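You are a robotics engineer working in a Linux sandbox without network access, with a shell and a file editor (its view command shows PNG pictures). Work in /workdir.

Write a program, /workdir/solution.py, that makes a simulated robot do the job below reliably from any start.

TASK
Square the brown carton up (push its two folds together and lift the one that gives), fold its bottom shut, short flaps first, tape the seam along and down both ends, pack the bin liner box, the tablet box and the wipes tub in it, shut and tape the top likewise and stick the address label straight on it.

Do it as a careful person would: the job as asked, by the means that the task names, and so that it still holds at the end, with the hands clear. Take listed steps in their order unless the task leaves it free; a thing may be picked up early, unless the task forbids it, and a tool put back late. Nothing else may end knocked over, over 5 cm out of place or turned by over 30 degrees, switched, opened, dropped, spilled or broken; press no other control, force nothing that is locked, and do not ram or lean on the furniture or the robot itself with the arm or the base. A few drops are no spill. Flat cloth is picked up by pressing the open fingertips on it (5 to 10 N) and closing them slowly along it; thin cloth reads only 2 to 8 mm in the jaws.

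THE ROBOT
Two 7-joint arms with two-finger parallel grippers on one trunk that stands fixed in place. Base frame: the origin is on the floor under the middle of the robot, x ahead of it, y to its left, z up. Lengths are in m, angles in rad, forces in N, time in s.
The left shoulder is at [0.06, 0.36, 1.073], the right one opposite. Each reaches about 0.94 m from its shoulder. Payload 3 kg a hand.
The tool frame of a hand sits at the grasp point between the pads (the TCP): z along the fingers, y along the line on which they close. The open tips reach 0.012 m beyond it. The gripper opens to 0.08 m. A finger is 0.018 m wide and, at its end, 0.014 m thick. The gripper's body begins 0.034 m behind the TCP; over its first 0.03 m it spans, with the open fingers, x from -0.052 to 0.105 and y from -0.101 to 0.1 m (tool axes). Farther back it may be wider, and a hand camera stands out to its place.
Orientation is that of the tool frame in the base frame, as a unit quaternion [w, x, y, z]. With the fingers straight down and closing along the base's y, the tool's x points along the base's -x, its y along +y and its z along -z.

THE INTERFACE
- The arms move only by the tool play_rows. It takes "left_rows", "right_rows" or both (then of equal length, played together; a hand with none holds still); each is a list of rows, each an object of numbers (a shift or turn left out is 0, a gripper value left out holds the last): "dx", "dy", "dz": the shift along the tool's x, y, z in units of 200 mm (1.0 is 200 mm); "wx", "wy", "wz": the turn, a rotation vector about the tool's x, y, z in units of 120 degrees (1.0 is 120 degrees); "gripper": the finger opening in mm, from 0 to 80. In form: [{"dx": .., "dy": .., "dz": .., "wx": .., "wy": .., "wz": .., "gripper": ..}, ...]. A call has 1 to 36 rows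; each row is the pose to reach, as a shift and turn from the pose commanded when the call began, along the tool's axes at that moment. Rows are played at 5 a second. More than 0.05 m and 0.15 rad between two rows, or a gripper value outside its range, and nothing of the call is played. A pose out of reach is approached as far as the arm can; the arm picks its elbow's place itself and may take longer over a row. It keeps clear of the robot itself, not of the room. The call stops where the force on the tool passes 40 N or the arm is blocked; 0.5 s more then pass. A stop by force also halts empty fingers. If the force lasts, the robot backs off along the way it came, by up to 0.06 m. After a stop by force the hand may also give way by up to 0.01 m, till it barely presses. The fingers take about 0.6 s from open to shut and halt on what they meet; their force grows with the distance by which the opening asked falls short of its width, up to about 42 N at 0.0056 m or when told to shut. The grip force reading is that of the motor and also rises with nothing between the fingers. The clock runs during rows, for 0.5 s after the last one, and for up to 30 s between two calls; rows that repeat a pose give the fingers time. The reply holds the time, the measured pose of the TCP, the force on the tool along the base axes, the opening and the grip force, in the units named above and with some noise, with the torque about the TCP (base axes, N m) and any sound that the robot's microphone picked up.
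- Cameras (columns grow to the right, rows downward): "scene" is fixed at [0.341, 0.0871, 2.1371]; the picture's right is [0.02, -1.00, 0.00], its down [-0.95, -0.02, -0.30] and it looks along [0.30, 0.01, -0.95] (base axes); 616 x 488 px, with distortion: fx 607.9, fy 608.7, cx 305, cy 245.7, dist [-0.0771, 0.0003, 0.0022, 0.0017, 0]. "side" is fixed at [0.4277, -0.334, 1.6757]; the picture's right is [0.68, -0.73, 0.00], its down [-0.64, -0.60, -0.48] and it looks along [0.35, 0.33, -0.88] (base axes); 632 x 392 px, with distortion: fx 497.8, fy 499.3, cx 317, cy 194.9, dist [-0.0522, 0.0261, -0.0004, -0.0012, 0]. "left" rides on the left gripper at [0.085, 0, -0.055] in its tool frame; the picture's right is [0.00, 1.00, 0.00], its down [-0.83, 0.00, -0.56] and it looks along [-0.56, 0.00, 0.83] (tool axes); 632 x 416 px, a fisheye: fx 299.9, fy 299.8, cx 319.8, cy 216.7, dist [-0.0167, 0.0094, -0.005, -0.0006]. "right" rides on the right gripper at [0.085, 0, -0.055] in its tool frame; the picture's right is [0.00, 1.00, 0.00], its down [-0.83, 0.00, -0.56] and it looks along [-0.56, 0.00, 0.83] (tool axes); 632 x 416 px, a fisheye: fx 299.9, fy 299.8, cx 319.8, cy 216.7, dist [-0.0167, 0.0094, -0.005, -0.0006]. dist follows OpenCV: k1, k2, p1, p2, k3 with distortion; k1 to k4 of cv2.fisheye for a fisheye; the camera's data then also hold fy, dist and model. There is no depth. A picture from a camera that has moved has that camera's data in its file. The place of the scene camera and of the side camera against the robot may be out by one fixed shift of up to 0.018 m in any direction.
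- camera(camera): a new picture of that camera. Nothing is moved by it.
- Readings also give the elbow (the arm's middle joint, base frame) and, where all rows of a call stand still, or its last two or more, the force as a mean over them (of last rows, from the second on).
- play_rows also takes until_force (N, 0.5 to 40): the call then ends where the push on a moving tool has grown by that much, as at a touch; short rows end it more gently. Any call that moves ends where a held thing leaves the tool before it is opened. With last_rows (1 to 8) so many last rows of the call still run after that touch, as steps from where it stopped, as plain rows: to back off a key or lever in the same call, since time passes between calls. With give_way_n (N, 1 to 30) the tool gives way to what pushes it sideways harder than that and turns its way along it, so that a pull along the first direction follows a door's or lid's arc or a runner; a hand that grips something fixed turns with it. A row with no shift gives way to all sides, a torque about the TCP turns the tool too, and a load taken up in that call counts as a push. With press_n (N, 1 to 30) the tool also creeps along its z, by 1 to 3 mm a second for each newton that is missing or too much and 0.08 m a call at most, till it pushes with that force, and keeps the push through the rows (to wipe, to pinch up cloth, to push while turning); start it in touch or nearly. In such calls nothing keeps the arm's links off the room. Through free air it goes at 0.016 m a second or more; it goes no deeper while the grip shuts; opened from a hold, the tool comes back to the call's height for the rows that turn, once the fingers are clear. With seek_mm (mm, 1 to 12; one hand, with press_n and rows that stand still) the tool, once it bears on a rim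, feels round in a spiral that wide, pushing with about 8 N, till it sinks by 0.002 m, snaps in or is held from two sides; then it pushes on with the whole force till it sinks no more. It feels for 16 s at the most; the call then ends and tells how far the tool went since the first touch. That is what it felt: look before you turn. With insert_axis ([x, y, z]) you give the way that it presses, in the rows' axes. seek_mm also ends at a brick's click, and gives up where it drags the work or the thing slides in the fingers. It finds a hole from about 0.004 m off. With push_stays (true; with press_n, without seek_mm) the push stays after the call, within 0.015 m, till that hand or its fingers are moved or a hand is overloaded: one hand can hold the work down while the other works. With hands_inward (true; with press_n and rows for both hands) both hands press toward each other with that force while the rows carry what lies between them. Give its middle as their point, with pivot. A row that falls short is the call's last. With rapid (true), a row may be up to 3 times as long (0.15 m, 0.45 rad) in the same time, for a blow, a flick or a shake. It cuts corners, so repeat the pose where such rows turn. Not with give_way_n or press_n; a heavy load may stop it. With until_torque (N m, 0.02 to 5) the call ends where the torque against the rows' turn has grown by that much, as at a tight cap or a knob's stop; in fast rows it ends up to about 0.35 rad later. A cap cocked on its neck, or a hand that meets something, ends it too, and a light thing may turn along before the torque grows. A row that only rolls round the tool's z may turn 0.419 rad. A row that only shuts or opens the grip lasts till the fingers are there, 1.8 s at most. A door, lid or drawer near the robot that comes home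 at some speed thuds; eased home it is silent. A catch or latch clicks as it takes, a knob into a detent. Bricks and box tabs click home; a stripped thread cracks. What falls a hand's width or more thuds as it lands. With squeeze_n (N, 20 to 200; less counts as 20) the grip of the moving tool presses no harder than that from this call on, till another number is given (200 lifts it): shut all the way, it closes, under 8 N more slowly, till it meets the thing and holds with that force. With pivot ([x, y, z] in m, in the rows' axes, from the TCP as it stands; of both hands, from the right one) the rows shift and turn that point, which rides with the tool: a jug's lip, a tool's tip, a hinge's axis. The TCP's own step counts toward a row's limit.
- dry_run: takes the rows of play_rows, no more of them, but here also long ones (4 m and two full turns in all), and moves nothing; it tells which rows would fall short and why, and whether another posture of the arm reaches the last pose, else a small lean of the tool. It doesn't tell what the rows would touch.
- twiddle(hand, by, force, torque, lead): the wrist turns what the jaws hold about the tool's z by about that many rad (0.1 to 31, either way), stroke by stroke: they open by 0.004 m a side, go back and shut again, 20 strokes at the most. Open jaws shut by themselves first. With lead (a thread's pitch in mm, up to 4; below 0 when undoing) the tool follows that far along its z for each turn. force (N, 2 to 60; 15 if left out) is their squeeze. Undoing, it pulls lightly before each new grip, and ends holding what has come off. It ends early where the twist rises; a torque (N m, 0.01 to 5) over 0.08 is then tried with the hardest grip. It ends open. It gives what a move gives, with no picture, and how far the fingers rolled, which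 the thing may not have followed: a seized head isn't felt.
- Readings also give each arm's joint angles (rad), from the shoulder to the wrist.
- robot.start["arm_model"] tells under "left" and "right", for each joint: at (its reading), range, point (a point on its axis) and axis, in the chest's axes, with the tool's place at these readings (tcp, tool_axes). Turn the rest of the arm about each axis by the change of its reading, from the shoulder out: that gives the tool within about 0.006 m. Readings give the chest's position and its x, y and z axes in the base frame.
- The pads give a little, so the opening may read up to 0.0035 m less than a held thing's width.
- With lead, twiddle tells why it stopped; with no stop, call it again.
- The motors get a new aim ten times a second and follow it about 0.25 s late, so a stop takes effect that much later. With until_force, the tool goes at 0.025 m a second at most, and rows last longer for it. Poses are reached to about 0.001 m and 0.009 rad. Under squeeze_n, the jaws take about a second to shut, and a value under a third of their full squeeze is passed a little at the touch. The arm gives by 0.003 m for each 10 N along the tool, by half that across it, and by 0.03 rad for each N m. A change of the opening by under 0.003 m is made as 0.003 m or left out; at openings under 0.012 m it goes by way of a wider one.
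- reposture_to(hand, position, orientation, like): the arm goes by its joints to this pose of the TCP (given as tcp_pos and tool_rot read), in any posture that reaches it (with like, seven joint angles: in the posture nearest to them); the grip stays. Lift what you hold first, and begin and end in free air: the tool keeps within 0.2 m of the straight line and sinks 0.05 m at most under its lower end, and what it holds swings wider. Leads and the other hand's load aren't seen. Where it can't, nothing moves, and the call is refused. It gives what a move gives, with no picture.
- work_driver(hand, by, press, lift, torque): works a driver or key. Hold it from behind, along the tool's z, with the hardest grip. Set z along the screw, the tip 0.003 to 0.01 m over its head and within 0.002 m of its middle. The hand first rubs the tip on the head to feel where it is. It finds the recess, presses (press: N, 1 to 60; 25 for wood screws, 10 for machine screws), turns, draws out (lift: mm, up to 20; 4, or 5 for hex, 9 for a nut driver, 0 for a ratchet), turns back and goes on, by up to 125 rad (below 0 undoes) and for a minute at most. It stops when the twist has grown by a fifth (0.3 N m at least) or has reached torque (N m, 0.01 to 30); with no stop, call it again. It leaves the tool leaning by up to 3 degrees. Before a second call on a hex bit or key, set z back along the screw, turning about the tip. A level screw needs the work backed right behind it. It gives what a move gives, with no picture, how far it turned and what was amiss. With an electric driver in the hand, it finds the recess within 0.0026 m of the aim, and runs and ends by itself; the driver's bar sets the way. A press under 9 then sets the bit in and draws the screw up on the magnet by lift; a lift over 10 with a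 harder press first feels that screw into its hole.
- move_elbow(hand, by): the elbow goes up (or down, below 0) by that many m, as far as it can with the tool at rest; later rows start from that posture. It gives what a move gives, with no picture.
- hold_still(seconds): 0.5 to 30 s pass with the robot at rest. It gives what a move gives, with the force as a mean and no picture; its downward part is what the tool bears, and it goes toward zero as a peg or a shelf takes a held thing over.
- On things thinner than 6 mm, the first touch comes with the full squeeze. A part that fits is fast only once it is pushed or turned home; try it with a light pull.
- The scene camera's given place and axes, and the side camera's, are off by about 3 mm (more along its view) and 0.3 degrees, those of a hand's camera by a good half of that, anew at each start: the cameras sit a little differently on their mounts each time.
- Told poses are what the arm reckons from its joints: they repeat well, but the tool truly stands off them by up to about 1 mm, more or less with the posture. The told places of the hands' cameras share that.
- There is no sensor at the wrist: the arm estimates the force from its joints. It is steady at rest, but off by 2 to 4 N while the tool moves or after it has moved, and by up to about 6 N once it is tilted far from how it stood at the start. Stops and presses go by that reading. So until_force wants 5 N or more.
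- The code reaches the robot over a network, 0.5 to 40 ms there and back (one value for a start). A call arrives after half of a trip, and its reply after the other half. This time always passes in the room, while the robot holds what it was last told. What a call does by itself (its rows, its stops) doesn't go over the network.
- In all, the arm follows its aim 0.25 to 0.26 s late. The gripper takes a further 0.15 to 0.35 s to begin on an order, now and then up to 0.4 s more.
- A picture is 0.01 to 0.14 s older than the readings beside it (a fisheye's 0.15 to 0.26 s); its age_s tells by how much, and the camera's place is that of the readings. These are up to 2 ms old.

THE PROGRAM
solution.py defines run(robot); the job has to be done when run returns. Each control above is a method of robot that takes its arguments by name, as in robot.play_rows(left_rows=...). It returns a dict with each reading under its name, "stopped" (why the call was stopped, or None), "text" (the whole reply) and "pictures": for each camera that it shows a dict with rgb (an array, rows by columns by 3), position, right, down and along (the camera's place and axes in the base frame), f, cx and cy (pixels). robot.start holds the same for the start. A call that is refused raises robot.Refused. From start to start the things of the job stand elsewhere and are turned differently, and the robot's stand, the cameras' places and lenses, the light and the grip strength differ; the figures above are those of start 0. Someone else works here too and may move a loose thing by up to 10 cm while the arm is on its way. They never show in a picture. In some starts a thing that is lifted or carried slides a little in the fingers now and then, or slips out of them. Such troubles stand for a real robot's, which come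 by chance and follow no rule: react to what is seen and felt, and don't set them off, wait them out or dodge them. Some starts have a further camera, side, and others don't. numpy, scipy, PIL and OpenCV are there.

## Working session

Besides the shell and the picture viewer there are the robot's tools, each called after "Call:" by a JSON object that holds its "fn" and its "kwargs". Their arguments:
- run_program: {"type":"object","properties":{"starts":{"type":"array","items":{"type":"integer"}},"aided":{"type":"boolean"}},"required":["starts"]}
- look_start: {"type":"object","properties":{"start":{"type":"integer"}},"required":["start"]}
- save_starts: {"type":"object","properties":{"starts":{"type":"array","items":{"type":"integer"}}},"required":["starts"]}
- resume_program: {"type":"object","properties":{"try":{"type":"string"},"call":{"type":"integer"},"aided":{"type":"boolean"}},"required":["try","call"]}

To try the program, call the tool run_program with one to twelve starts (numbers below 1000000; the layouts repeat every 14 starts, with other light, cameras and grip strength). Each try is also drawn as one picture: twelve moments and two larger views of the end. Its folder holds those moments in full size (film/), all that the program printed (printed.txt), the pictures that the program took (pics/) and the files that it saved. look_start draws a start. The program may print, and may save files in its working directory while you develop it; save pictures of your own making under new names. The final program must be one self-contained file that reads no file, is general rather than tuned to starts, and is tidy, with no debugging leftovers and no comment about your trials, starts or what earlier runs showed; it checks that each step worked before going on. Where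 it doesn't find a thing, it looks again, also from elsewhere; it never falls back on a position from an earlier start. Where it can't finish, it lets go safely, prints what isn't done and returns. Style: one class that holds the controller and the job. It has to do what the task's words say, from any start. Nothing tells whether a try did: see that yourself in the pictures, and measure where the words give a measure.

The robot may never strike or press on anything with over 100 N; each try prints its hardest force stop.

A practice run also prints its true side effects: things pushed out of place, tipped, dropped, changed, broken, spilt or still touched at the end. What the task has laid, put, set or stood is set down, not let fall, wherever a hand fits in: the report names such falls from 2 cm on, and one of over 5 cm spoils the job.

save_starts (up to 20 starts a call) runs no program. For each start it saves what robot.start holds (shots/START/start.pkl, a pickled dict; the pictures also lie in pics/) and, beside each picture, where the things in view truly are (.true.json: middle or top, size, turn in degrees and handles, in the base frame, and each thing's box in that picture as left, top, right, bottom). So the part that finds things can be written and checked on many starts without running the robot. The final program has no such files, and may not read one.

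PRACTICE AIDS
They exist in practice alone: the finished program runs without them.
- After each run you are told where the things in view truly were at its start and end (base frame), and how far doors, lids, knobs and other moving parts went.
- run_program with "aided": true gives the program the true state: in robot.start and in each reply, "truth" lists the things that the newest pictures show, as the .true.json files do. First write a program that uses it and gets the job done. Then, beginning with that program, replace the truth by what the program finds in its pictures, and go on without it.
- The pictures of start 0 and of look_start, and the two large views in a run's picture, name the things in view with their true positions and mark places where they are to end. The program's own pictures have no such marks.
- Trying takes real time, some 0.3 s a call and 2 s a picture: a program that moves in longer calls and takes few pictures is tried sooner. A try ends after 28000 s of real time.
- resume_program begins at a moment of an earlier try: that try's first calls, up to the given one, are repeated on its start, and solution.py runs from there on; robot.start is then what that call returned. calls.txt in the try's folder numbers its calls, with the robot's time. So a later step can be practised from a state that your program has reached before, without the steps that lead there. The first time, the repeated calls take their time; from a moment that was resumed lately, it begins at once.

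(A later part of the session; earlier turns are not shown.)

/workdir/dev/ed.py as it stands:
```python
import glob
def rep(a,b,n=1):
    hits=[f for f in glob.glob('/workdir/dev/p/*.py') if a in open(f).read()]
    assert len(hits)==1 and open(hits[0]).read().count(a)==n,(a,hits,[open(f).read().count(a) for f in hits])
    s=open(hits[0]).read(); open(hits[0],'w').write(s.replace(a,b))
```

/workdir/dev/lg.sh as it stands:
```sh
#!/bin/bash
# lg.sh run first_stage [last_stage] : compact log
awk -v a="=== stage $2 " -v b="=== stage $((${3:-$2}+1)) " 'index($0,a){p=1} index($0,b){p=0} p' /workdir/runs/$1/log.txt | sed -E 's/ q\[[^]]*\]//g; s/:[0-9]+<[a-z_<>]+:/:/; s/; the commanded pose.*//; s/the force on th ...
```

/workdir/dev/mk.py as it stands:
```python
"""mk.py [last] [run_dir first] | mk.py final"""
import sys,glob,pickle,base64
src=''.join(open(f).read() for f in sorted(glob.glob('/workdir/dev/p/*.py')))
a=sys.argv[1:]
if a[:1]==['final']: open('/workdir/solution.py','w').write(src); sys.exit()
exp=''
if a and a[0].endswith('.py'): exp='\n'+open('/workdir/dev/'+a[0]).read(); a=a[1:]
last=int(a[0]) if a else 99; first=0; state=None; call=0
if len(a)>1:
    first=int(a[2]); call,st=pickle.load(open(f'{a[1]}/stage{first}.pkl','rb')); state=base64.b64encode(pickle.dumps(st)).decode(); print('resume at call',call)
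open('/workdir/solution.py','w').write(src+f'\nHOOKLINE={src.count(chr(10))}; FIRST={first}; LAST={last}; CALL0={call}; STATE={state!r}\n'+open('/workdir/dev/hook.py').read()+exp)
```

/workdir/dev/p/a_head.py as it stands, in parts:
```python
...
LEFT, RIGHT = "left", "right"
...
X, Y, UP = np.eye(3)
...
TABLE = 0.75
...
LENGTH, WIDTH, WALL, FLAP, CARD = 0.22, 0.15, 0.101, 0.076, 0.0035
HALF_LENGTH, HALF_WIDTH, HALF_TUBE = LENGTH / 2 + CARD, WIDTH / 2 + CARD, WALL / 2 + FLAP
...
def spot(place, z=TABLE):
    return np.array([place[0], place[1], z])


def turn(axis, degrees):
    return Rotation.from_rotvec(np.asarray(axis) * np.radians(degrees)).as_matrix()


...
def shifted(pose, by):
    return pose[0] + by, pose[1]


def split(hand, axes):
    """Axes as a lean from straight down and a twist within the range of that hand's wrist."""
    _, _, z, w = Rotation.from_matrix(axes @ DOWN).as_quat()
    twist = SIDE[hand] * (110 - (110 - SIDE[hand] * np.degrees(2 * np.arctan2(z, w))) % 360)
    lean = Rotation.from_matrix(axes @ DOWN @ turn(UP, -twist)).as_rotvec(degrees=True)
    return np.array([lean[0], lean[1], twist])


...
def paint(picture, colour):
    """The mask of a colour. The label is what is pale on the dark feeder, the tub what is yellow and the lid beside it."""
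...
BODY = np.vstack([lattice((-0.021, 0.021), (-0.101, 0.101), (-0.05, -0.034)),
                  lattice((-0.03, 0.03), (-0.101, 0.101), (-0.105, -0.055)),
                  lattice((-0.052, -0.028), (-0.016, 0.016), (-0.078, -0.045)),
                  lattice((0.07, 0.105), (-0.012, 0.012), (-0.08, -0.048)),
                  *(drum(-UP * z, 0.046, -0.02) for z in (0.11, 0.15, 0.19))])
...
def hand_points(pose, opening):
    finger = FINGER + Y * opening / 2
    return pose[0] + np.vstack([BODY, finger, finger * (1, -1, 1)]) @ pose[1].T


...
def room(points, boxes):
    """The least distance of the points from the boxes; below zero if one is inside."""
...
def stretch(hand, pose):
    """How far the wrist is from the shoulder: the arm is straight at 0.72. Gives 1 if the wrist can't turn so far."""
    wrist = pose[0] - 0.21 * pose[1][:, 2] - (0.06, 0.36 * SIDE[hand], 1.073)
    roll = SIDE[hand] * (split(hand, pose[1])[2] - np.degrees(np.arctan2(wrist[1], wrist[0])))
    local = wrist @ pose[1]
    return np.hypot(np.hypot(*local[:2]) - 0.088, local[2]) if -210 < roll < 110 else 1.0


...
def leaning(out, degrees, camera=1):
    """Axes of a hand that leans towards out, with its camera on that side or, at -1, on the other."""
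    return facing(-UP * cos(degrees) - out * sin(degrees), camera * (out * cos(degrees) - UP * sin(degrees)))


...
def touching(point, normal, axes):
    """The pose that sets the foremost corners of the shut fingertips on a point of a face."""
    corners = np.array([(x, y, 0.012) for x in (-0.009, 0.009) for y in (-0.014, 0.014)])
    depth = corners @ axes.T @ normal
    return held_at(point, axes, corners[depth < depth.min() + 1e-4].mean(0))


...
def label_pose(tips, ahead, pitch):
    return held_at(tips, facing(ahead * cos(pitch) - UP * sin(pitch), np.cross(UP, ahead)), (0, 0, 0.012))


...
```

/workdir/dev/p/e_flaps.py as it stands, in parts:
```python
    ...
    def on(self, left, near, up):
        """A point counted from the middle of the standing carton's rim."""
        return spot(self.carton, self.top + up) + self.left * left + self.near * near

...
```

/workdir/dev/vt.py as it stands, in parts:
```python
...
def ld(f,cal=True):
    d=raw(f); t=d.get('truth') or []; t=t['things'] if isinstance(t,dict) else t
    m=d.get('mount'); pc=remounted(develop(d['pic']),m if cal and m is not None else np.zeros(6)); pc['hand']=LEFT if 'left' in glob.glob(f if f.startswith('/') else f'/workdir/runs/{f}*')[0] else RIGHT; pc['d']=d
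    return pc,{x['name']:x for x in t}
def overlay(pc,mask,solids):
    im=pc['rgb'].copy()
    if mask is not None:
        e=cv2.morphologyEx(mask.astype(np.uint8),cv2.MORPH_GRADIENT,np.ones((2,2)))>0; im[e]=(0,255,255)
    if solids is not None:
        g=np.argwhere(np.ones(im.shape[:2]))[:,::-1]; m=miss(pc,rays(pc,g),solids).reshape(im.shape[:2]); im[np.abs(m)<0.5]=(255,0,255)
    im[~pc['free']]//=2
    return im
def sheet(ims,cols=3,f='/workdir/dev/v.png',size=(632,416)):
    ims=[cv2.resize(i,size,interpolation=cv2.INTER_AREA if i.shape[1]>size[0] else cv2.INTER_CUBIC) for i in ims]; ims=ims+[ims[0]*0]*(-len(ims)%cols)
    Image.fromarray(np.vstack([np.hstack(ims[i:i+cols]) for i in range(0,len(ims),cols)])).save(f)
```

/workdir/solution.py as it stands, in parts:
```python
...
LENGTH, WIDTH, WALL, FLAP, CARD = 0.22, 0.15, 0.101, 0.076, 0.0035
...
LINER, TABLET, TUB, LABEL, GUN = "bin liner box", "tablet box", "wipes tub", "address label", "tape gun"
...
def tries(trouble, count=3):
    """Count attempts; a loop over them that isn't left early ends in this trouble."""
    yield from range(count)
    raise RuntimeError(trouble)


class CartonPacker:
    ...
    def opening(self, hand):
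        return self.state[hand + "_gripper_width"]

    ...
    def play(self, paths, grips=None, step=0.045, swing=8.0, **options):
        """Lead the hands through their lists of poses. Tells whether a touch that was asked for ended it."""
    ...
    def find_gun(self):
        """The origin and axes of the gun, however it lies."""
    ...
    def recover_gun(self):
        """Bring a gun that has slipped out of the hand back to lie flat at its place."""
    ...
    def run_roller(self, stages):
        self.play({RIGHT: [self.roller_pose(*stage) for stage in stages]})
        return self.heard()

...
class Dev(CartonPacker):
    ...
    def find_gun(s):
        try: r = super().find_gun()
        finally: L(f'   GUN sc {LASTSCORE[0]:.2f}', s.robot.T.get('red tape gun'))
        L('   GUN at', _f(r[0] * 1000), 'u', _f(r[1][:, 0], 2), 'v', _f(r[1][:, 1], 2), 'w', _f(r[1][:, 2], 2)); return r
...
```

```bash
cd /workdir/dev; cat > t.py <<'E'
from vt import *
from scipy.spatial import cKDTree
top=.8525; c=np.array([.66,-.06,0]); on=lambda l,n,u: spot(c,top+u)+Y*l-X*n
end=on(.037,-.052,.002); ahead=X
l=cKDTree(hand_points(label_pose(end-ahead*.094+UP*.03,ahead,55),.014)); res=[]
for yaw,lean,left,cam in itertools.product(range(0,91,10),range(16,45,4),(.012,.02,.03),(1,-1)):
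    pin=touching(on(left,-0.04,CARD/2),UP,leaning(turn(UP,yaw)@-Y,lean,cam))
    r=hand_points(pin,0); a=room(r[:len(BODY)],[(spot(c),0,HALF_LENGTH,HALF_WIDTH,top+.002-TABLE)])
    b=min(l.query(hand_points(shifted(pin,UP*u-Y*u*1.5),0))[0].min() for u in (0,.01,.02))
    s=stretch(RIGHT,shifted(pin,UP*.04))
    if s<.71: res.append((min(a*1.5,b),yaw,lean,left,cam,a,b,s))
for r in sorted(res)[-8:]: print(np.round(r,4))
E
python3 t.py
```

```text
[ 0.0159 50.     24.      0.012   1.      0.0162  0.0159  0.6645]
[ 0.0174 60.     32.      0.012   1.      0.0116  0.0268  0.6977]
[ 0.0174 60.     32.      0.02    1.      0.0116  0.0236  0.7002]
[ 0.0174 60.     32.      0.03    1.      0.0116  0.0204  0.7035]
[ 0.0179 70.     28.      0.02    1.      0.0207  0.0179  0.7044]
[ 0.018  60.     28.      0.02    1.      0.0161  0.018   0.6904]
[ 0.0209 70.     28.      0.012   1.      0.0207  0.0209  0.7016]
[ 0.0216 60.     28.      0.012   1.      0.0161  0.0216  0.6877]
```

```bash
cd /workdir/dev; cat > t.py <<'E'
from ed import rep
rep("pin = touching(self.on(0.022, -0.036, CARD / 2), UP, leaning(turn(UP, 25) @ -self.left, 32))","pin = touching(self.on(0.016, -0.04, CARD / 2), UP, leaning(turn(UP, 60) @ -self.left, 28))")
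rep("self.play({RIGHT: [shifted(pin, UP * rise) for rise in (0.02, 0.008, 0.002, -0.002, -0.004, -0.004)]})",
    "self.play({RIGHT: [shifted(pin, UP * 0.015 - self.left * 0.015), *(shifted(pin, UP * rise) for rise in (0.005, 0, -0.004, -0.004))]})")
rep("self.play({RIGHT: [shifted(pin, UP * 0.02), aside]})","self.play({RIGHT: [shifted(pin, UP * 0.015), aside]})")
rep('''        sounds += self.run_roller([(near, 0.0115) for near in np.linspace(-0.1, -0.065, 8)])
''','''        sounds += self.run_roller([(near, 0.0115) for near in np.linspace(-0.1, -0.065, 8)])
        if self.opening(RIGHT) > 0.0245:
            raise RuntimeError("the tape gun is caught at the far edge")
''')
rep('''            if self.gun_home is not None:
                self.recover_gun()
''','''            if not (self.strip_whole and self.top < TABLE + WIDTH):
                self.recover_gun()
''')
rep('''        for _ in tries("the tape gun can't be put back", 7):
            origin, axes = gun = self.find_gun()
''','''        for _ in tries("the tape gun can't be put back", 8):
            if self.gun_home is None:
                return
            origin, axes = gun = self.find_gun()
''')
rep('''                self.places[GUN], self.gun_home = self.gun_home, None
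                return
''','''                self.places[GUN], self.gun_home = self.gun_home, None
''')
rep('''("pressing the label down straight", self.press_label)]''','''("pressing the label down straight", self.press_label),
                ("putting the tape gun back", self.recover_gun)]''')
E
python3 t.py; python3 mk.py; python3 -c "import ast;ast.parse(open('/workdir/solution.py').read())"
```

```text
(no output)
```

Call:
{"fn": "run_program", "kwargs": {"starts": [0,9,10,11], "aided": true}}

```text
start 0: the program ran to its end; ended at 914 s after 372 calls; force stops 0; side effects: none; picture: runs/064_start0/film.png
truly, at the start (base frame, m): brown carton middle [0.74, 0.025, 0.752], turned -90.0 degrees; bin liner box middle [0.708, 0.396, 0.772], turned 97.0 degrees; brown carton inside top [0.695, 0.025, 0.828], turned -90.0 degrees; tablet box middle [0.768, 0.261, 0.775], turned -127.0 degrees; wipes tub middle [0.607, 0.333, 0.785], turned 42.0 degrees; address label middle [0.875, 0.31, 0.825], turned -90.0 degrees; brown carton back bottom flap middle [0.651, -0.125, 0.761], turned to 0.0 degrees (shut 90.0, open 0.0); brown carton front bottom flap middle [0.651, 0.025, 0.752], turned to 0.0 degrees (shut 90.0, open 0.0); brown carton left bottom flap middle [0.655, 0.06, 0.758], turned to 0.0 degrees (shut 90.0, open 0.0)
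truly, at the end (base frame, m): brown carton middle [0.663, -0.122, 0.802], turned -180.0 degrees; bin liner box middle [0.6, -0.057, 0.78], turned 91.0 degrees; brown carton inside top [0.663, -0.045, 0.758], turned -180.0 degrees; tablet box middle [0.673, -0.071, 0.778], turned 91.0 degrees; wipes tub middle [0.662, 0.0, 0.789], turned 163.0 degrees; address label middle [0.657, -0.009, 0.855], turned -90.0 degrees; brown carton front top flap middle [0.663, -0.084, 0.853], turned to 90.2 degrees (shut 90.0, open 0.0); brown carton back top flap middle [0.66, -0.007, 0.853], turned to 90.2 degrees (shut 90.0, open 0.0); brown carton back wall middle [0.66, 0.032, 0.802], turned to 91.1 degrees (shut 90.0, open 0.0); brown carton right top flap middle [0.588, -0.045, 0.849], turned to 89.9 degrees (shut 90.0, open 0.0); brown carton left top flap middle [0.735, -0.045, 0.849], turned to 89.9 degrees (shut 90.0, open 0.0); brown carton right wall middle [0.55, -0.046, 0.802], turned to 88.9 degrees (shut 90.0, open 0.0); brown carton front bottom flap middle [0.663, -0.084, 0.752], turned to 90.0 degrees (shut 90.0, open 0.0); brown carton back bottom flap middle [0.66, -0.007, 0.752], turned to 90.0 degrees (shut 90.0, open 0.0); brown carton left wall middle [0.773, -0.044, 0.802], turned to 88.9 degrees (shut 90.0, open 0.0); red tape gun middle [0.753, -0.384, 0.779], turned 11.0 degrees
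truly, parts that move: brown carton back bottom flap turns from 90 (shut) to 0 (open) degrees: 0 at the start, -75.1 to 90.3 on the way, 90 at the end; brown carton front bottom flap turns from 90 (shut) to 0 (open) degrees: 0 at the start, -74.7 to 90.3 on the way, 90 at the end; brown carton left bottom flap turns from 90 (shut) to 0 (open) degrees: 0 at the start, 0 to 107.3 on the way, 89.7 at the end; brown carton left wall turns from 90 (shut) to 0 (open) degrees: 2 at the start, 2 to 134.4 on the way, 88.9 at the end; brown carton back wall turns from 90 (shut) to 0 (open) degrees: 178 at the start, 45.6 to 178 on the way, 91.1 at the end; brown carton left top flap turns from 90 (shut) to 0 (open) degrees: 0 at the start, 0 to 107.4 on the way, 89.9 at the end; brown carton back top flap turns from 90 (shut) to 0 (open) degrees: 0 at the start, -73.8 to 90.3 on the way, 90.2 at the end; brown carton front top flap turns from 90 (shut) to 0 (open) degrees: 0 at the start, -74.5 to 90.3 on the way, 90.2 at the end
The carton is packed, taped and labelled.

start 9: the program ran to its end; ended at 202 s after 126 calls; force stops 0; side effects: none; picture: runs/064_start9/film.png
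truly, at the start (base frame, m): brown carton middle [0.732, -0.021, 0.752], turned -92.0 degrees; bin liner box middle [0.76, 0.286, 0.772], turned -50.0 degrees; brown carton inside top [0.688, -0.019, 0.828], turned -92.0 degrees; tablet box middle [0.76, 0.159, 0.775], turned 72.0 degrees; wipes tub middle [0.586, 0.172, 0.785], turned -101.0 degrees; address label middle [0.935, 0.221, 0.825], turned -111.0 degrees; brown carton back bottom flap middle [0.637, -0.167, 0.761], turned to 0.0 degrees (shut 90.0, open 0.0); brown carton right bottom flap middle [0.64, -0.202, 0.754], turned to -0.0 degrees (shut 90.0, open 0.0); brown carton front bottom flap middle [0.644, -0.017, 0.752], turned to 0.0 degrees (shut 90.0, open 0.0); brown carton back wall middle [0.726, -0.171, 0.761], turned to 178.0 degrees (shut 90.0, open 0.0); brown carton left bottom flap middle [0.649, 0.017, 0.758], turned to 0.0 degrees (shut 90.0, open 0.0); brown carton right wall middle [0.725, -0.206, 0.754], turned to 2.0 degrees (shut 90.0, open 0.0); brown carton left wall middle [0.734, 0.014, 0.758], turned to 2.0 degrees (shut 90.0, open 0.0); brown carton back top flap middle [0.815, -0.175, 0.761], turned to 0.0 degrees (shut 90.0, open 0.0); brown carton right top flap middle [0.809, -0.21, 0.754], turned to -0.0 degrees (shut 90.0, open 0.0)
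truly, at the end (base frame, m): brown carton middle [0.732, -0.021, 0.752], turned -92.0 degrees; bin liner box middle [0.76, 0.286, 0.772], turned -50.0 degrees; brown carton inside top [0.688, -0.019, 0.828], turned -92.0 degrees; tablet box middle [0.76, 0.159, 0.775], turned 72.0 degrees; wipes tub middle [0.586, 0.172, 0.785], turned -101.0 degrees; address label middle [0.935, 0.221, 0.825], turned -111.0 degrees; brown carton right bottom flap middle [0.64, -0.202, 0.754], turned to -0.0 degrees (shut 90.0, open 0.0); brown carton back bottom flap middle [0.637, -0.167, 0.761], turned to 0.0 degrees (shut 90.0, open 0.0); brown carton right wall middle [0.725, -0.206, 0.754], turned to 2.0 degrees (shut 90.0, open 0.0); brown carton back wall middle [0.726, -0.171, 0.761], turned to 178.0 degrees (shut 90.0, open 0.0); brown carton right top flap middle [0.809, -0.21, 0.754], turned to -0.0 degrees (shut 90.0, open 0.0); brown carton back top flap middle [0.815, -0.175, 0.761], turned to 0.0 degrees (shut 90.0, open 0.0); red tape gun middle [0.835, -0.462, 0.779], turned 2.0 degrees
truly, parts that move: brown carton back bottom flap turns from 90 (shut) to 0 (open) degrees: 0 at the start, 0 to 0 on the way, 0 at the end; brown carton right bottom flap turns from 90 (shut) to 0 (open) degrees: -0 at the start, -0 to -0 on the way, -0 at the end; brown carton front bottom flap turns from 90 (shut) to 0 (open) degrees: 0 at the start, 0 to 0 on the way, 0 at the end; brown carton back wall turns from 90 (shut) to 0 (open) degrees: 178 at the start, 178 to 178 on the way, 178 at the end; brown carton left bottom flap turns from 90 (shut) to 0 (open) degrees: 0 at the start, 0 to 0 on the way, 0 at the end; brown carton right wall turns from 90 (shut) to 0 (open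) degrees: 2 at the start, 2 to 2 on the way, 2 at the end; brown carton left wall turns from 90 (shut) to 0 (open) degrees: 2 at the start, 2 to 2 on the way, 2 at the end; brown carton back top flap turns from 90 (shut) to 0 (open) degrees: 0 at the start, 0 to 0 on the way, 0 at the end
trouble in finding the things : not found: address label
trouble in finding the things : not found: address label
trouble in finding the things : not found: address label
trouble in finding the things : not found: address label
trouble in finding the things : not found: address label
trouble in finding the things : not found: address label
Given up because not found: address label. Not done: finding the things; making room; squaring the carton; standing it bottom up; setting it straight; opening the long bottom flaps; folding the short bottom flaps; folding the long bottom flaps; taping the bottom; turning the carton upright; setting it straight again; opening the long top flaps; packing the goods; folding the short top flaps; folding the long top flaps; taping the top; sticking the label on; pressing the label down straight; putting the tape gun back

start 10: the program ran to its end; ended at 1042 s after 433 calls; force stops 0; side effects: none; picture: runs/064_start10/film.png
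truly, at the start (base frame, m): brown carton middle [0.668, -0.026, 0.752], turned -93.0 degrees; bin liner box middle [0.742, 0.334, 0.772], turned -53.0 degrees; brown carton inside top [0.623, -0.024, 0.828], turned -93.0 degrees; tablet box middle [0.717, 0.171, 0.775], turned -47.0 degrees; wipes tub middle [0.622, 0.192, 0.785], turned -139.0 degrees; address label middle [0.851, 0.253, 0.825], turned -91.0 degrees; brown carton back bottom flap middle [0.571, -0.171, 0.761], turned to 0.0 degrees (shut 90.0, open 0.0); brown carton right bottom flap middle [0.573, -0.207, 0.754], turned to -0.0 degrees (shut 90.0, open 0.0); brown carton front bottom flap middle [0.579, -0.022, 0.752], turned to 0.0 degrees (shut 90.0, open 0.0); brown carton back wall middle [0.66, -0.176, 0.761], turned to 178.0 degrees (shut 90.0, open 0.0); brown carton left bottom flap middle [0.585, 0.013, 0.758], turned to 0.0 degrees (shut 90.0, open 0.0); brown carton right wall middle [0.658, -0.211, 0.754], turned to 2.0 degrees (shut 90.0, open 0.0); brown carton left wall middle [0.67, 0.009, 0.758], turned to 2.0 degrees (shut 90.0, open 0.0); brown carton back top flap middle [0.748, -0.181, 0.761], turned to 0.0 degrees (shut 90.0, open 0.0); brown carton right top flap middle [0.743, -0.216, 0.754], turned to -0.0 degrees (shut 90.0, open 0.0); brown carton front top flap middle [0.756, -0.031, 0.752], turned to 0.0 degrees (shut 90.0, open 0.0)
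truly, at the end (base frame, m): brown carton middle [0.664, -0.134, 0.802], turned -178.0 degrees; bin liner box middle [0.599, -0.069, 0.78], turned 92.0 degrees; brown carton inside top [0.662, -0.057, 0.758], turned -178.0 degrees; tablet box middle [0.675, -0.085, 0.778], turned -88.0 degrees; wipes tub middle [0.659, -0.011, 0.789], turned -18.0 degrees; address label middle [0.655, -0.021, 0.855], turned -88.0 degrees; brown carton back top flap middle [0.658, -0.018, 0.853], turned to 90.2 degrees (shut 90.0, open 0.0); brown carton front top flap middle [0.663, -0.095, 0.853], turned to 90.2 degrees (shut 90.0, open 0.0); brown carton back wall middle [0.657, 0.02, 0.802], turned to 91.1 degrees (shut 90.0, open 0.0); brown carton right top flap middle [0.587, -0.058, 0.849], turned to 89.9 degrees (shut 90.0, open 0.0); brown carton left top flap middle [0.735, -0.055, 0.849], turned to 89.9 degrees (shut 90.0, open 0.0); brown carton right wall middle [0.549, -0.06, 0.802], turned to 88.9 degrees (shut 90.0, open 0.0); brown carton left wall middle [0.773, -0.054, 0.802], turned to 88.9 degrees (shut 90.0, open 0.0); brown carton back bottom flap middle [0.658, -0.018, 0.752], turned to 90.0 degrees (shut 90.0, open 0.0); brown carton front bottom flap middle [0.663, -0.095, 0.752], turned to 90.0 degrees (shut 90.0, open 0.0); brown carton right bottom flap middle [0.587, -0.058, 0.755], turned to 89.7 degrees (shut 90.0, open 0.0)
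truly, parts that move: brown carton back bottom flap turns from 90 (shut) to 0 (open) degrees: 0 at the start, -74.3 to 90.3 on the way, 90 at the end; brown carton right bottom flap turns from 90 (shut) to 0 (open) degrees: -0 at the start, -0 to 107.9 on the way, 89.7 at the end; brown carton front bottom flap turns from 90 (shut) to 0 (open) degrees: 0 at the start, -74.2 to 90.3 on the way, 90 at the end; brown carton back wall turns from 90 (shut) to 0 (open) degrees: 178 at the start, 45.8 to 178 on the way, 91.1 at the end; brown carton left bottom flap turns from 90 (shut) to 0 (open) degrees: 0 at the start, 0 to 107.3 on the way, 89.7 at the end; brown carton right wall turns from 90 (shut) to 0 (open) degrees: 2 at the start, 2 to 134.2 on the way, 88.9 at the end; brown carton left wall turns from 90 (shut) to 0 (open) degrees: 2 at the start, 2 to 134.2 on the way, 88.9 at the end; brown carton back top flap turns from 90 (shut) to 0 (open) degrees: 0 at the start, -74.6 to 90.3 on the way, 90.2 at the end
trouble in taping the bottom : the arm was stopped: stopped in row 22 (right hand): the held thing left the tool; the commanded pose is now t
The carton is packed, taped and labelled.

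start 11: the program ran to its end; ended at 1313 s after 556 calls; force stops 0; side effects: none; picture: runs/064_start11/film.png
truly, at the start (base frame, m): brown carton middle [0.683, 0.018, 0.752], turned -90.0 degrees; bin liner box middle [0.695, 0.217, 0.772], turned -25.0 degrees; brown carton inside top [0.639, 0.019, 0.828], turned -90.0 degrees; tablet box middle [0.757, 0.425, 0.775], turned -90.0 degrees; wipes tub middle [0.592, 0.198, 0.785], turned 127.0 degrees; address label middle [0.875, 0.31, 0.825], turned -90.0 degrees; brown carton back bottom flap middle [0.594, -0.131, 0.761], turned to 0.0 degrees (shut 90.0, open 0.0); brown carton front bottom flap middle [0.595, 0.019, 0.752], turned to 0.0 degrees (shut 90.0, open 0.0); brown carton right bottom flap middle [0.597, -0.166, 0.754], turned to -0.0 degrees (shut 90.0, open 0.0); brown carton left bottom flap middle [0.599, 0.054, 0.758], turned to 0.0 degrees (shut 90.0, open 0.0)
truly, at the end (base frame, m): brown carton middle [0.67, -0.172, 0.802], turned -179.0 degrees; bin liner box middle [0.606, -0.109, 0.78], turned 92.0 degrees; brown carton inside top [0.669, -0.096, 0.758], turned -179.0 degrees; tablet box middle [0.681, -0.125, 0.778], turned -88.0 degrees; wipes tub middle [0.666, -0.05, 0.789], turned -115.0 degrees; address label middle [0.67, -0.059, 0.855], turned -87.0 degrees; brown carton front top flap middle [0.67, -0.134, 0.853], turned to 90.2 degrees (shut 90.0, open 0.0); brown carton right top flap middle [0.593, -0.097, 0.849], turned to 89.9 degrees (shut 90.0, open 0.0); brown carton back top flap middle [0.665, -0.057, 0.853], turned to 90.2 degrees (shut 90.0, open 0.0); brown carton right wall middle [0.555, -0.098, 0.802], turned to 88.8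 degrees (shut 90.0, open 0.0); brown carton left top flap middle [0.741, -0.094, 0.849], turned to 89.9 degrees (shut 90.0, open 0.0); red tape gun middle [0.757, -0.373, 0.779], turned 11.0 degrees; brown carton front bottom flap middle [0.67, -0.134, 0.752], turned to 90.0 degrees (shut 90.0, open 0.0); brown carton right bottom flap middle [0.593, -0.097, 0.755], turned to 89.7 degrees (shut 90.0, open 0.0); brown carton left wall middle [0.779, -0.093, 0.802], turned to 88.8 degrees (shut 90.0, open 0.0); brown carton back wall middle [0.664, -0.019, 0.802], turned to 91.2 degrees (shut 90.0, open 0.0)
truly, parts that move: brown carton back bottom flap turns from 90 (shut) to 0 (open) degrees: 0 at the start, -74.1 to 90.3 on the way, 90 at the end; brown carton front bottom flap turns from 90 (shut) to 0 (open) degrees: 0 at the start, -74.8 to 90.3 on the way, 90 at the end; brown carton right bottom flap turns from 90 (shut) to 0 (open) degrees: -0 at the start, -0 to 107.4 on the way, 89.7 at the end; brown carton left bottom flap turns from 90 (shut) to 0 (open) degrees: 0 at the start, -0.7 to 107.4 on the way, 89.7 at the end; brown carton right wall turns from 90 (shut) to 0 (open) degrees: 2 at the start, 2 to 134.2 on the way, 88.8 at the end; brown carton back wall turns from 90 (shut) to 0 (open) degrees: 178 at the start, 45.8 to 178 on the way, 91.2 at the end; brown carton left wall turns from 90 (shut) to 0 (open) degrees: 2 at the start, 2 to 134.2 on the way, 88.8 at the end; brown carton right top flap turns from 90 (shut) to 0 (open) degrees: -0 at the start, -0 to 107.2 on the way, 89.9 at the end
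trouble in taping the top : the arm was stopped: stopped in row 21 (right hand): the held thing left the tool; the commanded pose is now t
trouble in taping the top : the tape gun is caught at the far edge
trouble in sticking the label on : the arm was stopped: stopped in row 4 (left hand): the held thing left the tool; the commanded pose is now the
trouble in sticking the label on : the arm was stopped: stopped in row 1 (left hand): the held thing left the tool; the commanded pose is now the
trouble in sticking the label on : not found: address label
trouble in sticking the label on : not found: address label
trouble in sticking the label on : not found: address label
trouble in sticking the label on : not found: address label
Given up because not found: address label. Not done: sticking the label on; pressing the label down straight; putting the tape gun back
```

```bash
cd /workdir; for r in 064_start0 064_start10 064_start11; do echo == $r; grep -E -A1 "lay_strip|run_roller|HOLD|TAPED|TROUBLE|GUN" runs/$r/log.txt | grep -E "^[0-9]+ t[0-9]+ (lay_strip.*\|r|run_roller)|heard|HOLD|TAPED|TROUBLE|GUN" | sed -E 's/ q\[[^]]*\]//g; s/ T\[[^]]*\]//g; s/:[0-9]+<[a-z_<>]+:[0-9]+//; s/ t[0-9]+ [a-z_]+//; s/\|l \[[^]]*\]/L/; s/ w[0-9.]+ g[0-9]+ \|r/ R/' | awk '/heard|TAPED/{printf "%s", $0; next} {printf "\n%s", $0}' | sed -E 's/ +/ /g; s/>> heard://g; s/rip,? ?/r/g; s/TAPED //g' | cut -c1-170; echo; done
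```

```text
== 064_start0

 HOLD True [58.0 1.1 0.1] sc 0.98
133 L F[-2.3 -0.6 10.8] R [807 -54 1119] F[-3.3 -0.3 2.6] w21.9 g41  rrr
134 L F[-2.1 -0.4 10.6] R [766 -54 1119] F[-2.6 -1.3 3.6] w21.9 g42  r
138 L F[-1.9 -0.7 12.8] R [610 -56 1118] F[-2.3 -0.1 3.4] w21.9 g42  rrr
139 L F[-3.2 0.5 14.1] R [442 -59 1069] F[-1.8 -1.5 -1.0] w21.9 g42  r
140 L F[3.7 1.5 12.9] R [372 -59 926] F[-11.7 -1.2 -3.8] w21.9 g42  rr
141 L F[4.1 2.2 12.7] R [453 -58 1028] F[-8.5 -1.4 -4.2] w21.9 g42  snap True [0.29 0.59 0.64 0.33] True [0.40 0.69 0.72 0.41] True [0.32 0.44 0.41 0.31]
 HOLD True [58.0 1.2 -0.1] sc 0.98
315 L F[-0.7 0.9 11.8] R [802 -44 1045] F[-2.8 -1.0 3.2] w21.9 g42  rrr
316 L F[-1.0 1.3 11.8] R [761 -44 1045] F[-2.1 -1.2 2.4] w21.9 g42  r
320 L F[-2.6 3.0 14.9] R [606 -44 1045] F[-2.1 -0.5 4.0] w21.9 g42  rrr
321 L F[-2.7 3.0 15.2] R [436 -43 993] F[-3.2 -1.1 2.4] w21.9 g42  r
322 L F[4.5 0.5 12.3] R [365 -43 861] F[-13.6 -1.1 -3.0] w21.9 g42  rr
323 L F[3.9 0.7 12.8] R [447 -43 964] F[-8.2 -1.4 -5.4] w21.9 g42  snap True [0.29 0.56 0.60 0.33] True [0.40 0.69 0.71 0.41] True [0.31 0.46 0.44 0.30]

== 064_start10

!!! TROUBLE the arm was stopped: stopped in row 22 (right hand): the held thing left the tool; the commanded pose is now the measured one
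 GUN sc 0.73 {'name': 'red tape gun', 'centre': [0.696, -0.367, 0.779], 'size': [0.307, 0.125, 0.058], 'yaw': -80.0, 'tilt': 0, 'foot_top_z': [0.75, 0.808], 'handles': [[
 GUN at [664 -281 780] u [0.19 -0.98 -0.02] v [0.98 0.19 -0.03] w [0.04 -0.01 1.00]
 HOLD True [58.0 1.9 0.3] sc 0.97
192 L F[-1.5 -1.0 10.9] R [807 -51 1118] F[0.0 -3.6 3.5] w22.0 g39  rrr
193 L F[-1.6 -0.8 11.0] R [768 -52 1118] F[-0.6 -2.7 4.2] w22.0 g39  r
197 L F[-5.4 0.2 15.5] R [612 -53 1118] F[0.3 -3.0 5.8] w22.0 g39  rrr
198 L F[-5.6 0.2 15.7] R [443 -55 1066] F[-0.9 -2.9 1.9] w22.0 g39
199 L F[3.8 0.5 14.3] R [372 -56 922] F[-10.6 -4.3 -1.9] w22.0 g39  rrr
200 L F[4.1 0.4 13.8] R [454 -55 1025] F[-5.8 -4.2 -4.6] w22.0 g39  snap True [0.29 0.58 0.62 0.32] True [0.40 0.68 0.71 0.41] True [0.32 0.44 0.41 0.31]
 HOLD True [58.0 1.3 -0.1] sc 0.96
370 L F[-1.5 -0.6 11.2] R [800 -52 1044] F[-0.2 -2.9 3.4] w22.0 g39  rrr
371 L F[-1.3 -0.8 11.1] R [760 -54 1044] F[1.0 -2.9 3.3] w22.0 g39  r
375 L F[-2.2 1.5 13.7] R [605 -57 1044] F[0.5 -2.8 4.0] w22.0 g39  rrr
376 L F[-2.6 1.9 14.1] R [436 -60 993] F[0.2 -2.3 2.2] w22.0 g39  r
377 L F[2.7 1.6 11.7] R [365 -61 862] F[-8.9 -3.7 -2.8] w22.0 g39  rr
378 L F[2.4 1.6 11.8] R [447 -60 964] F[-8.0 -3.0 -3.5] w22.0 g39  snap True [0.29 0.57 0.62 0.34] True [0.41 0.70 0.73 0.42] True [0.30 0.45 0.43 0.29]

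== 064_start11

 HOLD True [58.0 0.8 -9.9] sc 0.92
132 L F[-0.3 -1.1 11.1] R [805 -88 1120] F[0.2 1.3 4.6] w22.1 g20  rr
133 L F[-0.4 -1.2 11.2] R [765 -89 1120] F[-0.2 1.9 5.3] w22.1 g20  r
137 L F[-5.1 -1.7 14.6] R [610 -91 1120] F[0.3 0.7 5.2] w22.1 g20  rrr
138 L F[-5.3 -1.2 15.2] R [441 -94 1067] F[-0.9 1.1 2.7] w22.1 g20
139 L F[1.9 -2.6 13.0] R [371 -95 924] F[-8.9 1.8 -2.2] w22.6 g20  rrr
140 L F[1.5 -2.6 13.2] R [452 -94 1027] F[-5.1 0.4 -4.5] w22.6 g20  snap True [0.30 0.62 0.68 0.34] True [0.42 0.73 0.75 0.44] True [0.32 0.45 0.42 0.31]
 HOLD True [58.0 1.5 -9.9] sc 0.93
299 L F[-0.6 -0.4 12.8] R [799 -92 1046] F[-0.6 1.1 4.6] w22.1 g19  rrr
300 L F[-0.1 -0.4 12.3] R [759 -93 1047] F[0.2 1.5 5.1] w22.1 g20  r
304 L F[-6.0 0.8 17.1] R [604 -94 1046] F[0.2 1.7 7.7] w22.1 g20  rrr
305 L F[-6.4 1.3 17.4] R [434 -96 992] F[-1.6 1.9 1.8] w22.1 g20  r
306 L F[0.2 -2.4 14.5] R [365 -96 861] F[-8.3 0.6 -2.3] w22.9 g20  rrsnap, r
307 L F[0.1 -2.4 14.3] R [446 -96 964] F[-4.9 -0.2 -3.1] w22.6 g20  snap
!!! TROUBLE the arm was stopped: stopped in row 21 (right hand): the held thing left the tool; the commanded pose is now the measured one
 GUN sc 0.76 {'name': 'red tape gun', 'centre': [0.744, -0.39, 0.779], 'size': [0.307, 0.125, 0.058], 'yaw': -99.0, 'tilt': 0, 'foot_top_z': [0.75, 0.808], 'handles': [[0
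 GUN at [742 -298 779] u [-0.15 -0.99 -0.04] v [0.99 -0.15 0.01] w [-0.02 -0.03 1.00]
 HOLD True [66.1 -0.3 -9.9] sc 0.95
369 L F[-0.8 -0.7 10.1] R [807 -92 1041] F[3.6 1.4 8.7] w22.4 g21  rr
370 L F[-1.0 -0.7 10.0] R [766 -92 1034] F[5.0 2.5 -2.9] w27.8 g20  r
!!! TROUBLE the tape gun is caught at the far edge
 HOLD True [58.0 1.8 -9.5] sc 0.97
397 L F[-2.4 -0.4 10.6] R [804 -93 1046] F[0.2 0.7 5.7] w22.1 g20  rr
398 L F[-2.0 -0.4 10.2] R [764 -94 1046] F[0.4 1.9 4.2] w22.1 g19  r
402 L F[-5.2 -0.7 13.2] R [608 -96 1046] F[0.7 2.2 6.7] w22.1 g20  rrr
403 L F[-5.0 -0.6 12.9] R [439 -100 993] F[-1.4 2.3 3.0] w22.1 g20  r
404 L F[0.8 -2.0 12.1] R [369 -100 861] F[-8.2 0.8 -2.4] w22.9 g20  rrsnap, r
405 L F[0.6 -1.9 12.0] R [451 -99 964] F[-5.9 0.6 -3.6] w22.6 g20  snap
 HOLD True [58.0 1.3 -9.4] sc 0.92
430 L F[0.5 -0.7 11.7] R [808 -91 1046] F[0.2 1.6 4.7] w22.1 g20  rr
431 L F[0.2 -0.5 11.9] R [768 -92 1046] F[0.3 0.9 5.0] w22.1 g20  r
435 L F[-2.8 0.3 14.5] R [613 -96 1046] F[0.7 1.2 7.3] w22.1 g20  rrr
436 L F[-3.7 0.7 15.7] R [443 -99 993] F[-0.7 1.5 2.8] w22.1 g20  r
437 L F[-1.0 -0.4 14.7] R [374 -101 862] F[-8.3 1.4 -1.8] w22.1 g20  rr
438 L F[-1.2 -0.3 14.7] R [455 -100 965] F[-4.9 1.8 -4.3] w22.4 g20  snap True [0.29 0.58 0.65 0.34] True [0.42 0.73 0.75 0.43] True [0.31 0.48 0.46 0.30]
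!!! TROUBLE the arm was stopped: stopped in row 4 (left hand): the held thing left the tool; the commanded pose is now the measured one
!!! TROUBLE the arm was stopped: stopped in row 1 (left hand): the held thing left the tool; the commanded pose is now the measured one
!!! TROUBLE not found: address label
!!! TROUBLE not found: address label
!!! TROUBLE not found: address label
!!! TROUBLE not found: address label
```

```bash
cd /workdir/dev; cat > t.py <<'E'
from vt import *
import re
ims=[]
for run in ('064_start11','064_start0','056_start44','064_start10'):
    ls=open(f'/workdir/runs/{run}/log.txt').read().split('\n')
    for i,l in enumerate(ls):
        if ' pic right check_hold' in l:
            n=int(l.split()[0]); p,T=ld(f'{run}/c{n:03d}'); g=T.get('red tape gun')
            m=re.search(r'\|r \[([^]]*)\]',[x for x in ls[:i] if '|r' in x][-1]); tcp=np.array(m[1].split(),float)/1000
            print(run,n,ls[i+1].strip(),'tcp',tcp, g and (np.round((np.array(g['handles'][0])-tcp)*1000),g['tilt'],np.round((np.array(g['centre'])-tcp)*1000)))
            if (run,n) in (('064_start11',298),('064_start11',368),('064_start0',132),('056_start44',348)): ims.append(p['rgb'])
sheet(ims,2)
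E
rm -f v.png; python3 t.py
```

```text
064_start11 131 HOLD True [58.0 0.8 -9.9] sc 0.92 tcp [ 0.741 -0.38   0.97 ] (array([ 0., -7., 56.]), 99, array([ 17.,   8., -36.]))
064_start11 298 HOLD True [58.0 1.5 -9.9] sc 0.93 tcp [ 0.741 -0.381  0.97 ] (array([-1., -7., 56.]), 100, array([ 16.,   9., -36.]))
064_start11 368 HOLD True [66.1 -0.3 -9.9] sc 0.95 tcp [ 0.74  -0.38   0.968] (array([ 0., -9., 56.]), 100, array([ 17.,   7., -36.]))
064_start11 396 HOLD True [58.0 1.8 -9.5] sc 0.97 tcp [ 0.74 -0.38  0.97] (array([ 0., -7., 57.]), 99, array([ 17.,   9., -35.]))
064_start11 429 HOLD True [58.0 1.3 -9.4] sc 0.92 tcp [ 0.741 -0.38   0.969] (array([ 0., -7., 57.]), 99, array([ 17.,   8., -36.]))
064_start0 132 HOLD True [58.0 1.1 0.1] sc 0.98 tcp [ 0.739 -0.38   0.969] (array([ 0.,  1., 58.]), 90, array([ 18.,   1., -36.]))
064_start0 314 HOLD True [58.0 1.2 -0.1] sc 0.98 tcp [ 0.74  -0.38   0.969] (array([ 0.,  0., 57.]), 90, array([ 17.,   1., -36.]))
056_start44 135 HOLD True [58.0 1.1 -3.6] sc 0.99 tcp [ 0.845 -0.074  1.161] (array([ 0., -2., 58.]), 94, array([ 17.,   4., -35.]))
056_start44 149 HOLD True [58.0 3.7 -5.1] sc 0.98 tcp [ 0.762 -0.492  0.882] (array([-56.,  12.,  -2.]), 0, array([40., 10., -2.]))
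056_start44 348 HOLD False [58.0 1.0 0.0] sc 0.76 tcp [ 0.834 -0.073  1.078] (array([ 0., -9., 56.]), 102, array([ 17.,  10., -35.]))
056_start44 351 HOLD False [58.0 1.0 0.0] sc 0.48 tcp [ 0.761 -0.492  0.881] (array([-54.,  12.,  11.]), 13, array([ 39.,  10., -10.]))
056_start44 374 HOLD True [58.0 2.0 -0.5] sc 1.00 tcp [ 0.834 -0.075  1.078] (array([-1.,  2., 59.]), 90, array([ 17.,   3., -35.]))
056_start44 389 HOLD True [53.4 3.6 -2.1] sc 0.97 tcp [ 0.764 -0.492  0.881] (array([-56.,  12.,  -1.]), 0, array([39., 10., -2.]))
064_start10 191 HOLD True [58.0 1.9 0.3] sc 0.97 tcp [ 0.74  -0.381  0.969] (array([ 0.,  2., 59.]), 90, array([ 17.,   2., -35.]))
064_start10 369 HOLD True [58.0 1.3 -0.1] sc 0.96 tcp [ 0.74  -0.381  0.969] (array([ 0.,  1., 59.]), 90, array([ 18.,   2., -34.]))
```

View /workdir/dev/v.png

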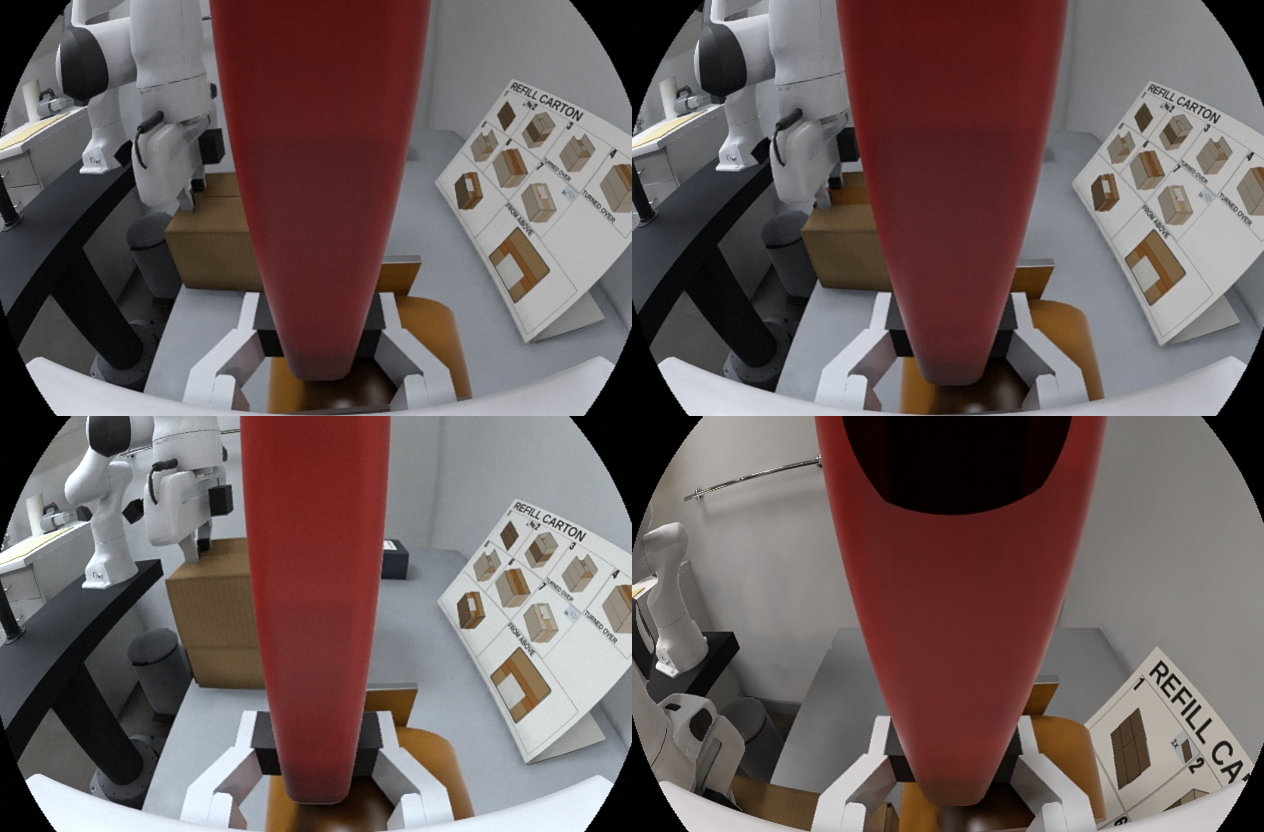

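```bash
cd /workdir; dev/lg.sh 064_start11 16 | grep -v "FIT\|TRUE" | cut -c1-170 | head -48; cd dev; cat > t.py <<'E'
from vt import *
ims=[]
for run,key,ks in (('064_start9',' pic left survey',(0,1)),('064_start11',' pic left take_label',(0,1))):
    ns=[int(l.split()[0]) for l in open(f'/workdir/runs/{run}/log.txt') if key in l]
    for k in ks:
        p,T=ld(f'{run}/c{ns[k]:03d}'); print(ns[k],T.get('address label')); ims.append(overlay(p,paint(p,'label'),None))
sheet(ims,2)
E
rm -f v.png; python3 t.py
```

```text
=== stage 16 sticking the label on after call 453
454 t1104 travel:585  |l [667 73 1012] F[0.5 -0.3 -1.6] w80.1 g0 T[0.04 0.20 -0.27] |r [666 -267 1012] F[-0.1 0.4 0.7] w79.8 g0 T[0.05 -0.04 0.06]
457 t1109 travel:1274  |r [706 -138 909] F[-0.2 1.5 -1.0] w0.0 g16 T[-0.05 -0.05 -0.04]
458 t1113 travel:1255  |l [752 309 960] F[0.0 -1.1 -0.6] w80.1 g0 T[-0.05 0.30 -0.31]
   SPOT address label True [0.8744 0.3106 0.2592] sc 0.92 err [-0.6 0.6] 0.3 z0.825 tilt 0
460 t1118 travel:1261  |l [780 310 833] F[-0.5 0.7 1.7] w30.2 g0 T[-0.09 0.34 -0.34]
461 t1121 take_label:1275  |l [820 310 845] F[-0.6 -0.9 -0.5] w30.4 g0 T[0.01 0.17 -0.31]
462 t1122 jaws:1263  |l [820 310 846] F[-3.3 -0.2 1.1] w0.5 g20 T[-0.01 0.02 -0.46]
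463 t1123 take_label:1275  |l [820 310 866] F[-0.1 0.9 -0.1] w0.0 g15 T[-0.12 0.21 -0.45]
     >> stopped in row 4 (left hand): the held thing left the tool
!!! TROUBLE the arm was stopped: stopped in row 4 (left hand): the held thing left the tool
464 t1124 jaws:537  |l [820 310 866] F[0.0 1.3 0.1] w16.1 g0 T[-0.17 0.20 -0.42]
465 t1125 jaws:537  |r [706 -138 909] F[-0.2 1.5 -0.1] w16.1 g0 T[-0.21 -0.15 0.07]
466 t1126 attempt:1346  |l [782 310 898] F[-1.1 -0.1 -0.9] w16.1 g0 T[-0.08 -0.03 -0.52] |r [727 -149 954] F[-0.1 0.5 -1.1] w16.1 g0 T[0.05 0.02 -0.18]
467 t1133 travel:1351  |l [581 329 1100] F[-0.5 0.3 1.1] w16.1 g0 T[0.07 0.06 -0.26] |r [581 -330 1100] F[-0.3 -0.3 -0.2] w16.1 g0 T[0.15 0.08 0.04]
=== stage 16 sticking the label on after call 467
468 t1138 travel:585  |l [666 74 1013] F[-0.5 -1.3 -0.5] w80.1 g0 T[0.03 0.15 -0.42] |r [667 -267 1013] F[-0.6 -0.1 0.3] w79.8 g0 T[-0.08 -0.31 0.05]
471 t1143 travel:1274  |r [705 -137 909] F[0.4 0.7 -0.4] w0.0 g14 T[-0.19 0.01 0.13]
472 t1147 travel:1255  |l [755 310 961] F[-1.2 -0.4 -0.7] w80.1 g0 T[0.04 -0.09 -0.30]
   SPOT address label True [ 0.8829  0.3107 -0.4374] sc 0.98 err [-1.1 0.7] -0.4 z0.825 tilt 0
474 t1153 travel:1261  |l [789 311 832] F[1.4 -0.4 1.1] w29.6 g0 T[-0.12 0.50 -0.20]
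475 t1155 take_label:1275  |l [829 311 845] F[-1.7 -1.4 -1.0] w29.6 g0 T[0.05 -0.05 -0.30]
476 t1156 jaws:1263  |l [828 311 846] F[-1.8 -1.3 2.0] w0.8 g20 T[0.07 0.08 -0.17]
477 t1160 take_label:1275  |l [828 311 945] F[-1.5 -0.3 -2.4] w0.3 g20 T[-0.05 0.07 -0.37]
478 t1163 travel:1276  |l [630 -60 950] F[-0.5 -0.2 0.6] w0.3 g20 T[-0.03 0.19 -0.33]
479 t1167 stick_label:1351  |l [616 -61 894] F[-1.1 0.6 -0.1] w0.0 g20 T[0.11 0.20 -0.29]
480 t1168 stick_label:1351  |r [705 -129 905] F[0.8 -0.2 -1.1] w0.0 g14 T[-0.02 -0.06 0.07]
     >> stopped in row 1 (left hand): the held thing left the tool
!!! TROUBLE the arm was stopped: stopped in row 1 (left hand): the held thing left the tool
481 t1169 jaws:537  |l [616 -61 894] F[-1.4 0.3 0.1] w16.1 g0 T[0.11 0.19 -0.32]
482 t1170 jaws:537  |r [705 -130 905] F[-0.3 0.2 -2.1] w16.1 g0 T[-0.02 -0.11 -0.01]
483 t1172 attempt:1346  |l [587 -62 935] F[-0.4 -1.6 -1.1] w16.1 g0 T[0.23 0.04 -0.15] |r [726 -140 949] F[1.0 0.6 -1.9] w16.1 g0 T[-0.04 0.06 0.16]
484 t1178 travel:1351  |l [579 330 1099] F[0.9 -1.7 0.0] w16.1 g0 T[0.26 0.19 -0.25] |r [580 -330 1100] F[0.2 0.6 -1.5] w16.1 g0 T[-0.20 -0.18 -0.07]
=== stage 16 sticking the label on after call 484
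485 t1183 travel:585  |l [667 75 1012] F[0.5 -1.0 0.6] w80.1 g0 T[0.05 0.21 -0.13] |r [666 -266 1012] F[-0.7 0.2 0.3] w80.1 g0 T[-0.16 -0.33 0.01]
488 t1188 travel:1274  |r [705 -139 909] F[0.8 0.7 -1.6] w0.0 g16 T[-0.05 0.06 0.10]
489 t1192 travel:1255  |l [763 311 961] F[-0.4 1.0 1.1] w80.1 g0 T[-0.11 0.09 -0.20]
   SPOT address label False [ 0.8829  0.3107 -0.4374] sc 0.04 err [212.9 369.7] -3.4 z0.855 tilt 0
491 t1195 travel:626  |l [601 320 1100] F[1.0 -1.1 0.2] w80.1 g0 T[0.22 0.23 -0.34]
   SPOT address label False [ 0.8829  0.3107 -0.4374] sc 0.02 err [212.9 369.7] -3.4 z0.855 tilt 0
493 t1197 travel:626  |l [700 421 1050] F[-0.3 -0.3 -1.0] w80.1 g0 T[0.05 0.09 -0.34]
   SPOT address label False [ 0.8829  0.3107 -0.4374] sc 0.10 err [212.9 369.7] -3.4 z0.855 tilt 0
495 t1200 travel:626  |l [660 180 1070] F[-0.5 -0.1 1.6] w80.1 g0 T[0.25 0.14 -0.20]
   SPOT address label False [ 0.8829  0.3107 -0.4374] sc 0.00 err [212.9 369.7] -3.4 z0.855 tilt 0
497 t1202 travel:626  |l [540 299 1001] F[0.1 -0.8 1.0] w80.1 g0 T[0.15 0.22 -0.28]
   SPOT address label False [ 0.8829  0.3107 -0.4374] sc 0.00 err [212.9 369.7] -3.4 z0.855 tilt 0
!!! TROUBLE not found: address label
499 t1203 jaws:537  |l [540 299 1001] F[0.2 -0.7 1.0] w80.1 g0 T[0.13 0.21 -0.29]
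11 {'name': 'address label', 'centre': [0.935, 0.221, 0.825], 'size': [0.076, 0.114, 0.0], 'yaw': -111.0, 'tilt': 0, 'foot_top_z': [0.824, 0.826]}
13 {'name': 'address label', 'centre': [0.935, 0.221, 0.825], 'size': [0.076, 0.114, 0.0], 'yaw': -111.0, 'tilt': 0, 'foot_top_z': [0.824, 0.826]}
459 {'name': 'address label', 'centre': [0.875, 0.31, 0.825], 'size': [0.076, 0.114, 0.0], 'yaw': -90.0, 'tilt': 0, 'foot_top_z': [0.824, 0.826]}
473 {'name': 'address label', 'centre': [0.884, 0.31, 0.825], 'size': [0.076, 0.114, 0.0], 'yaw': -90.0, 'tilt': 0, 'foot_top_z': [0.825, 0.825]}
```

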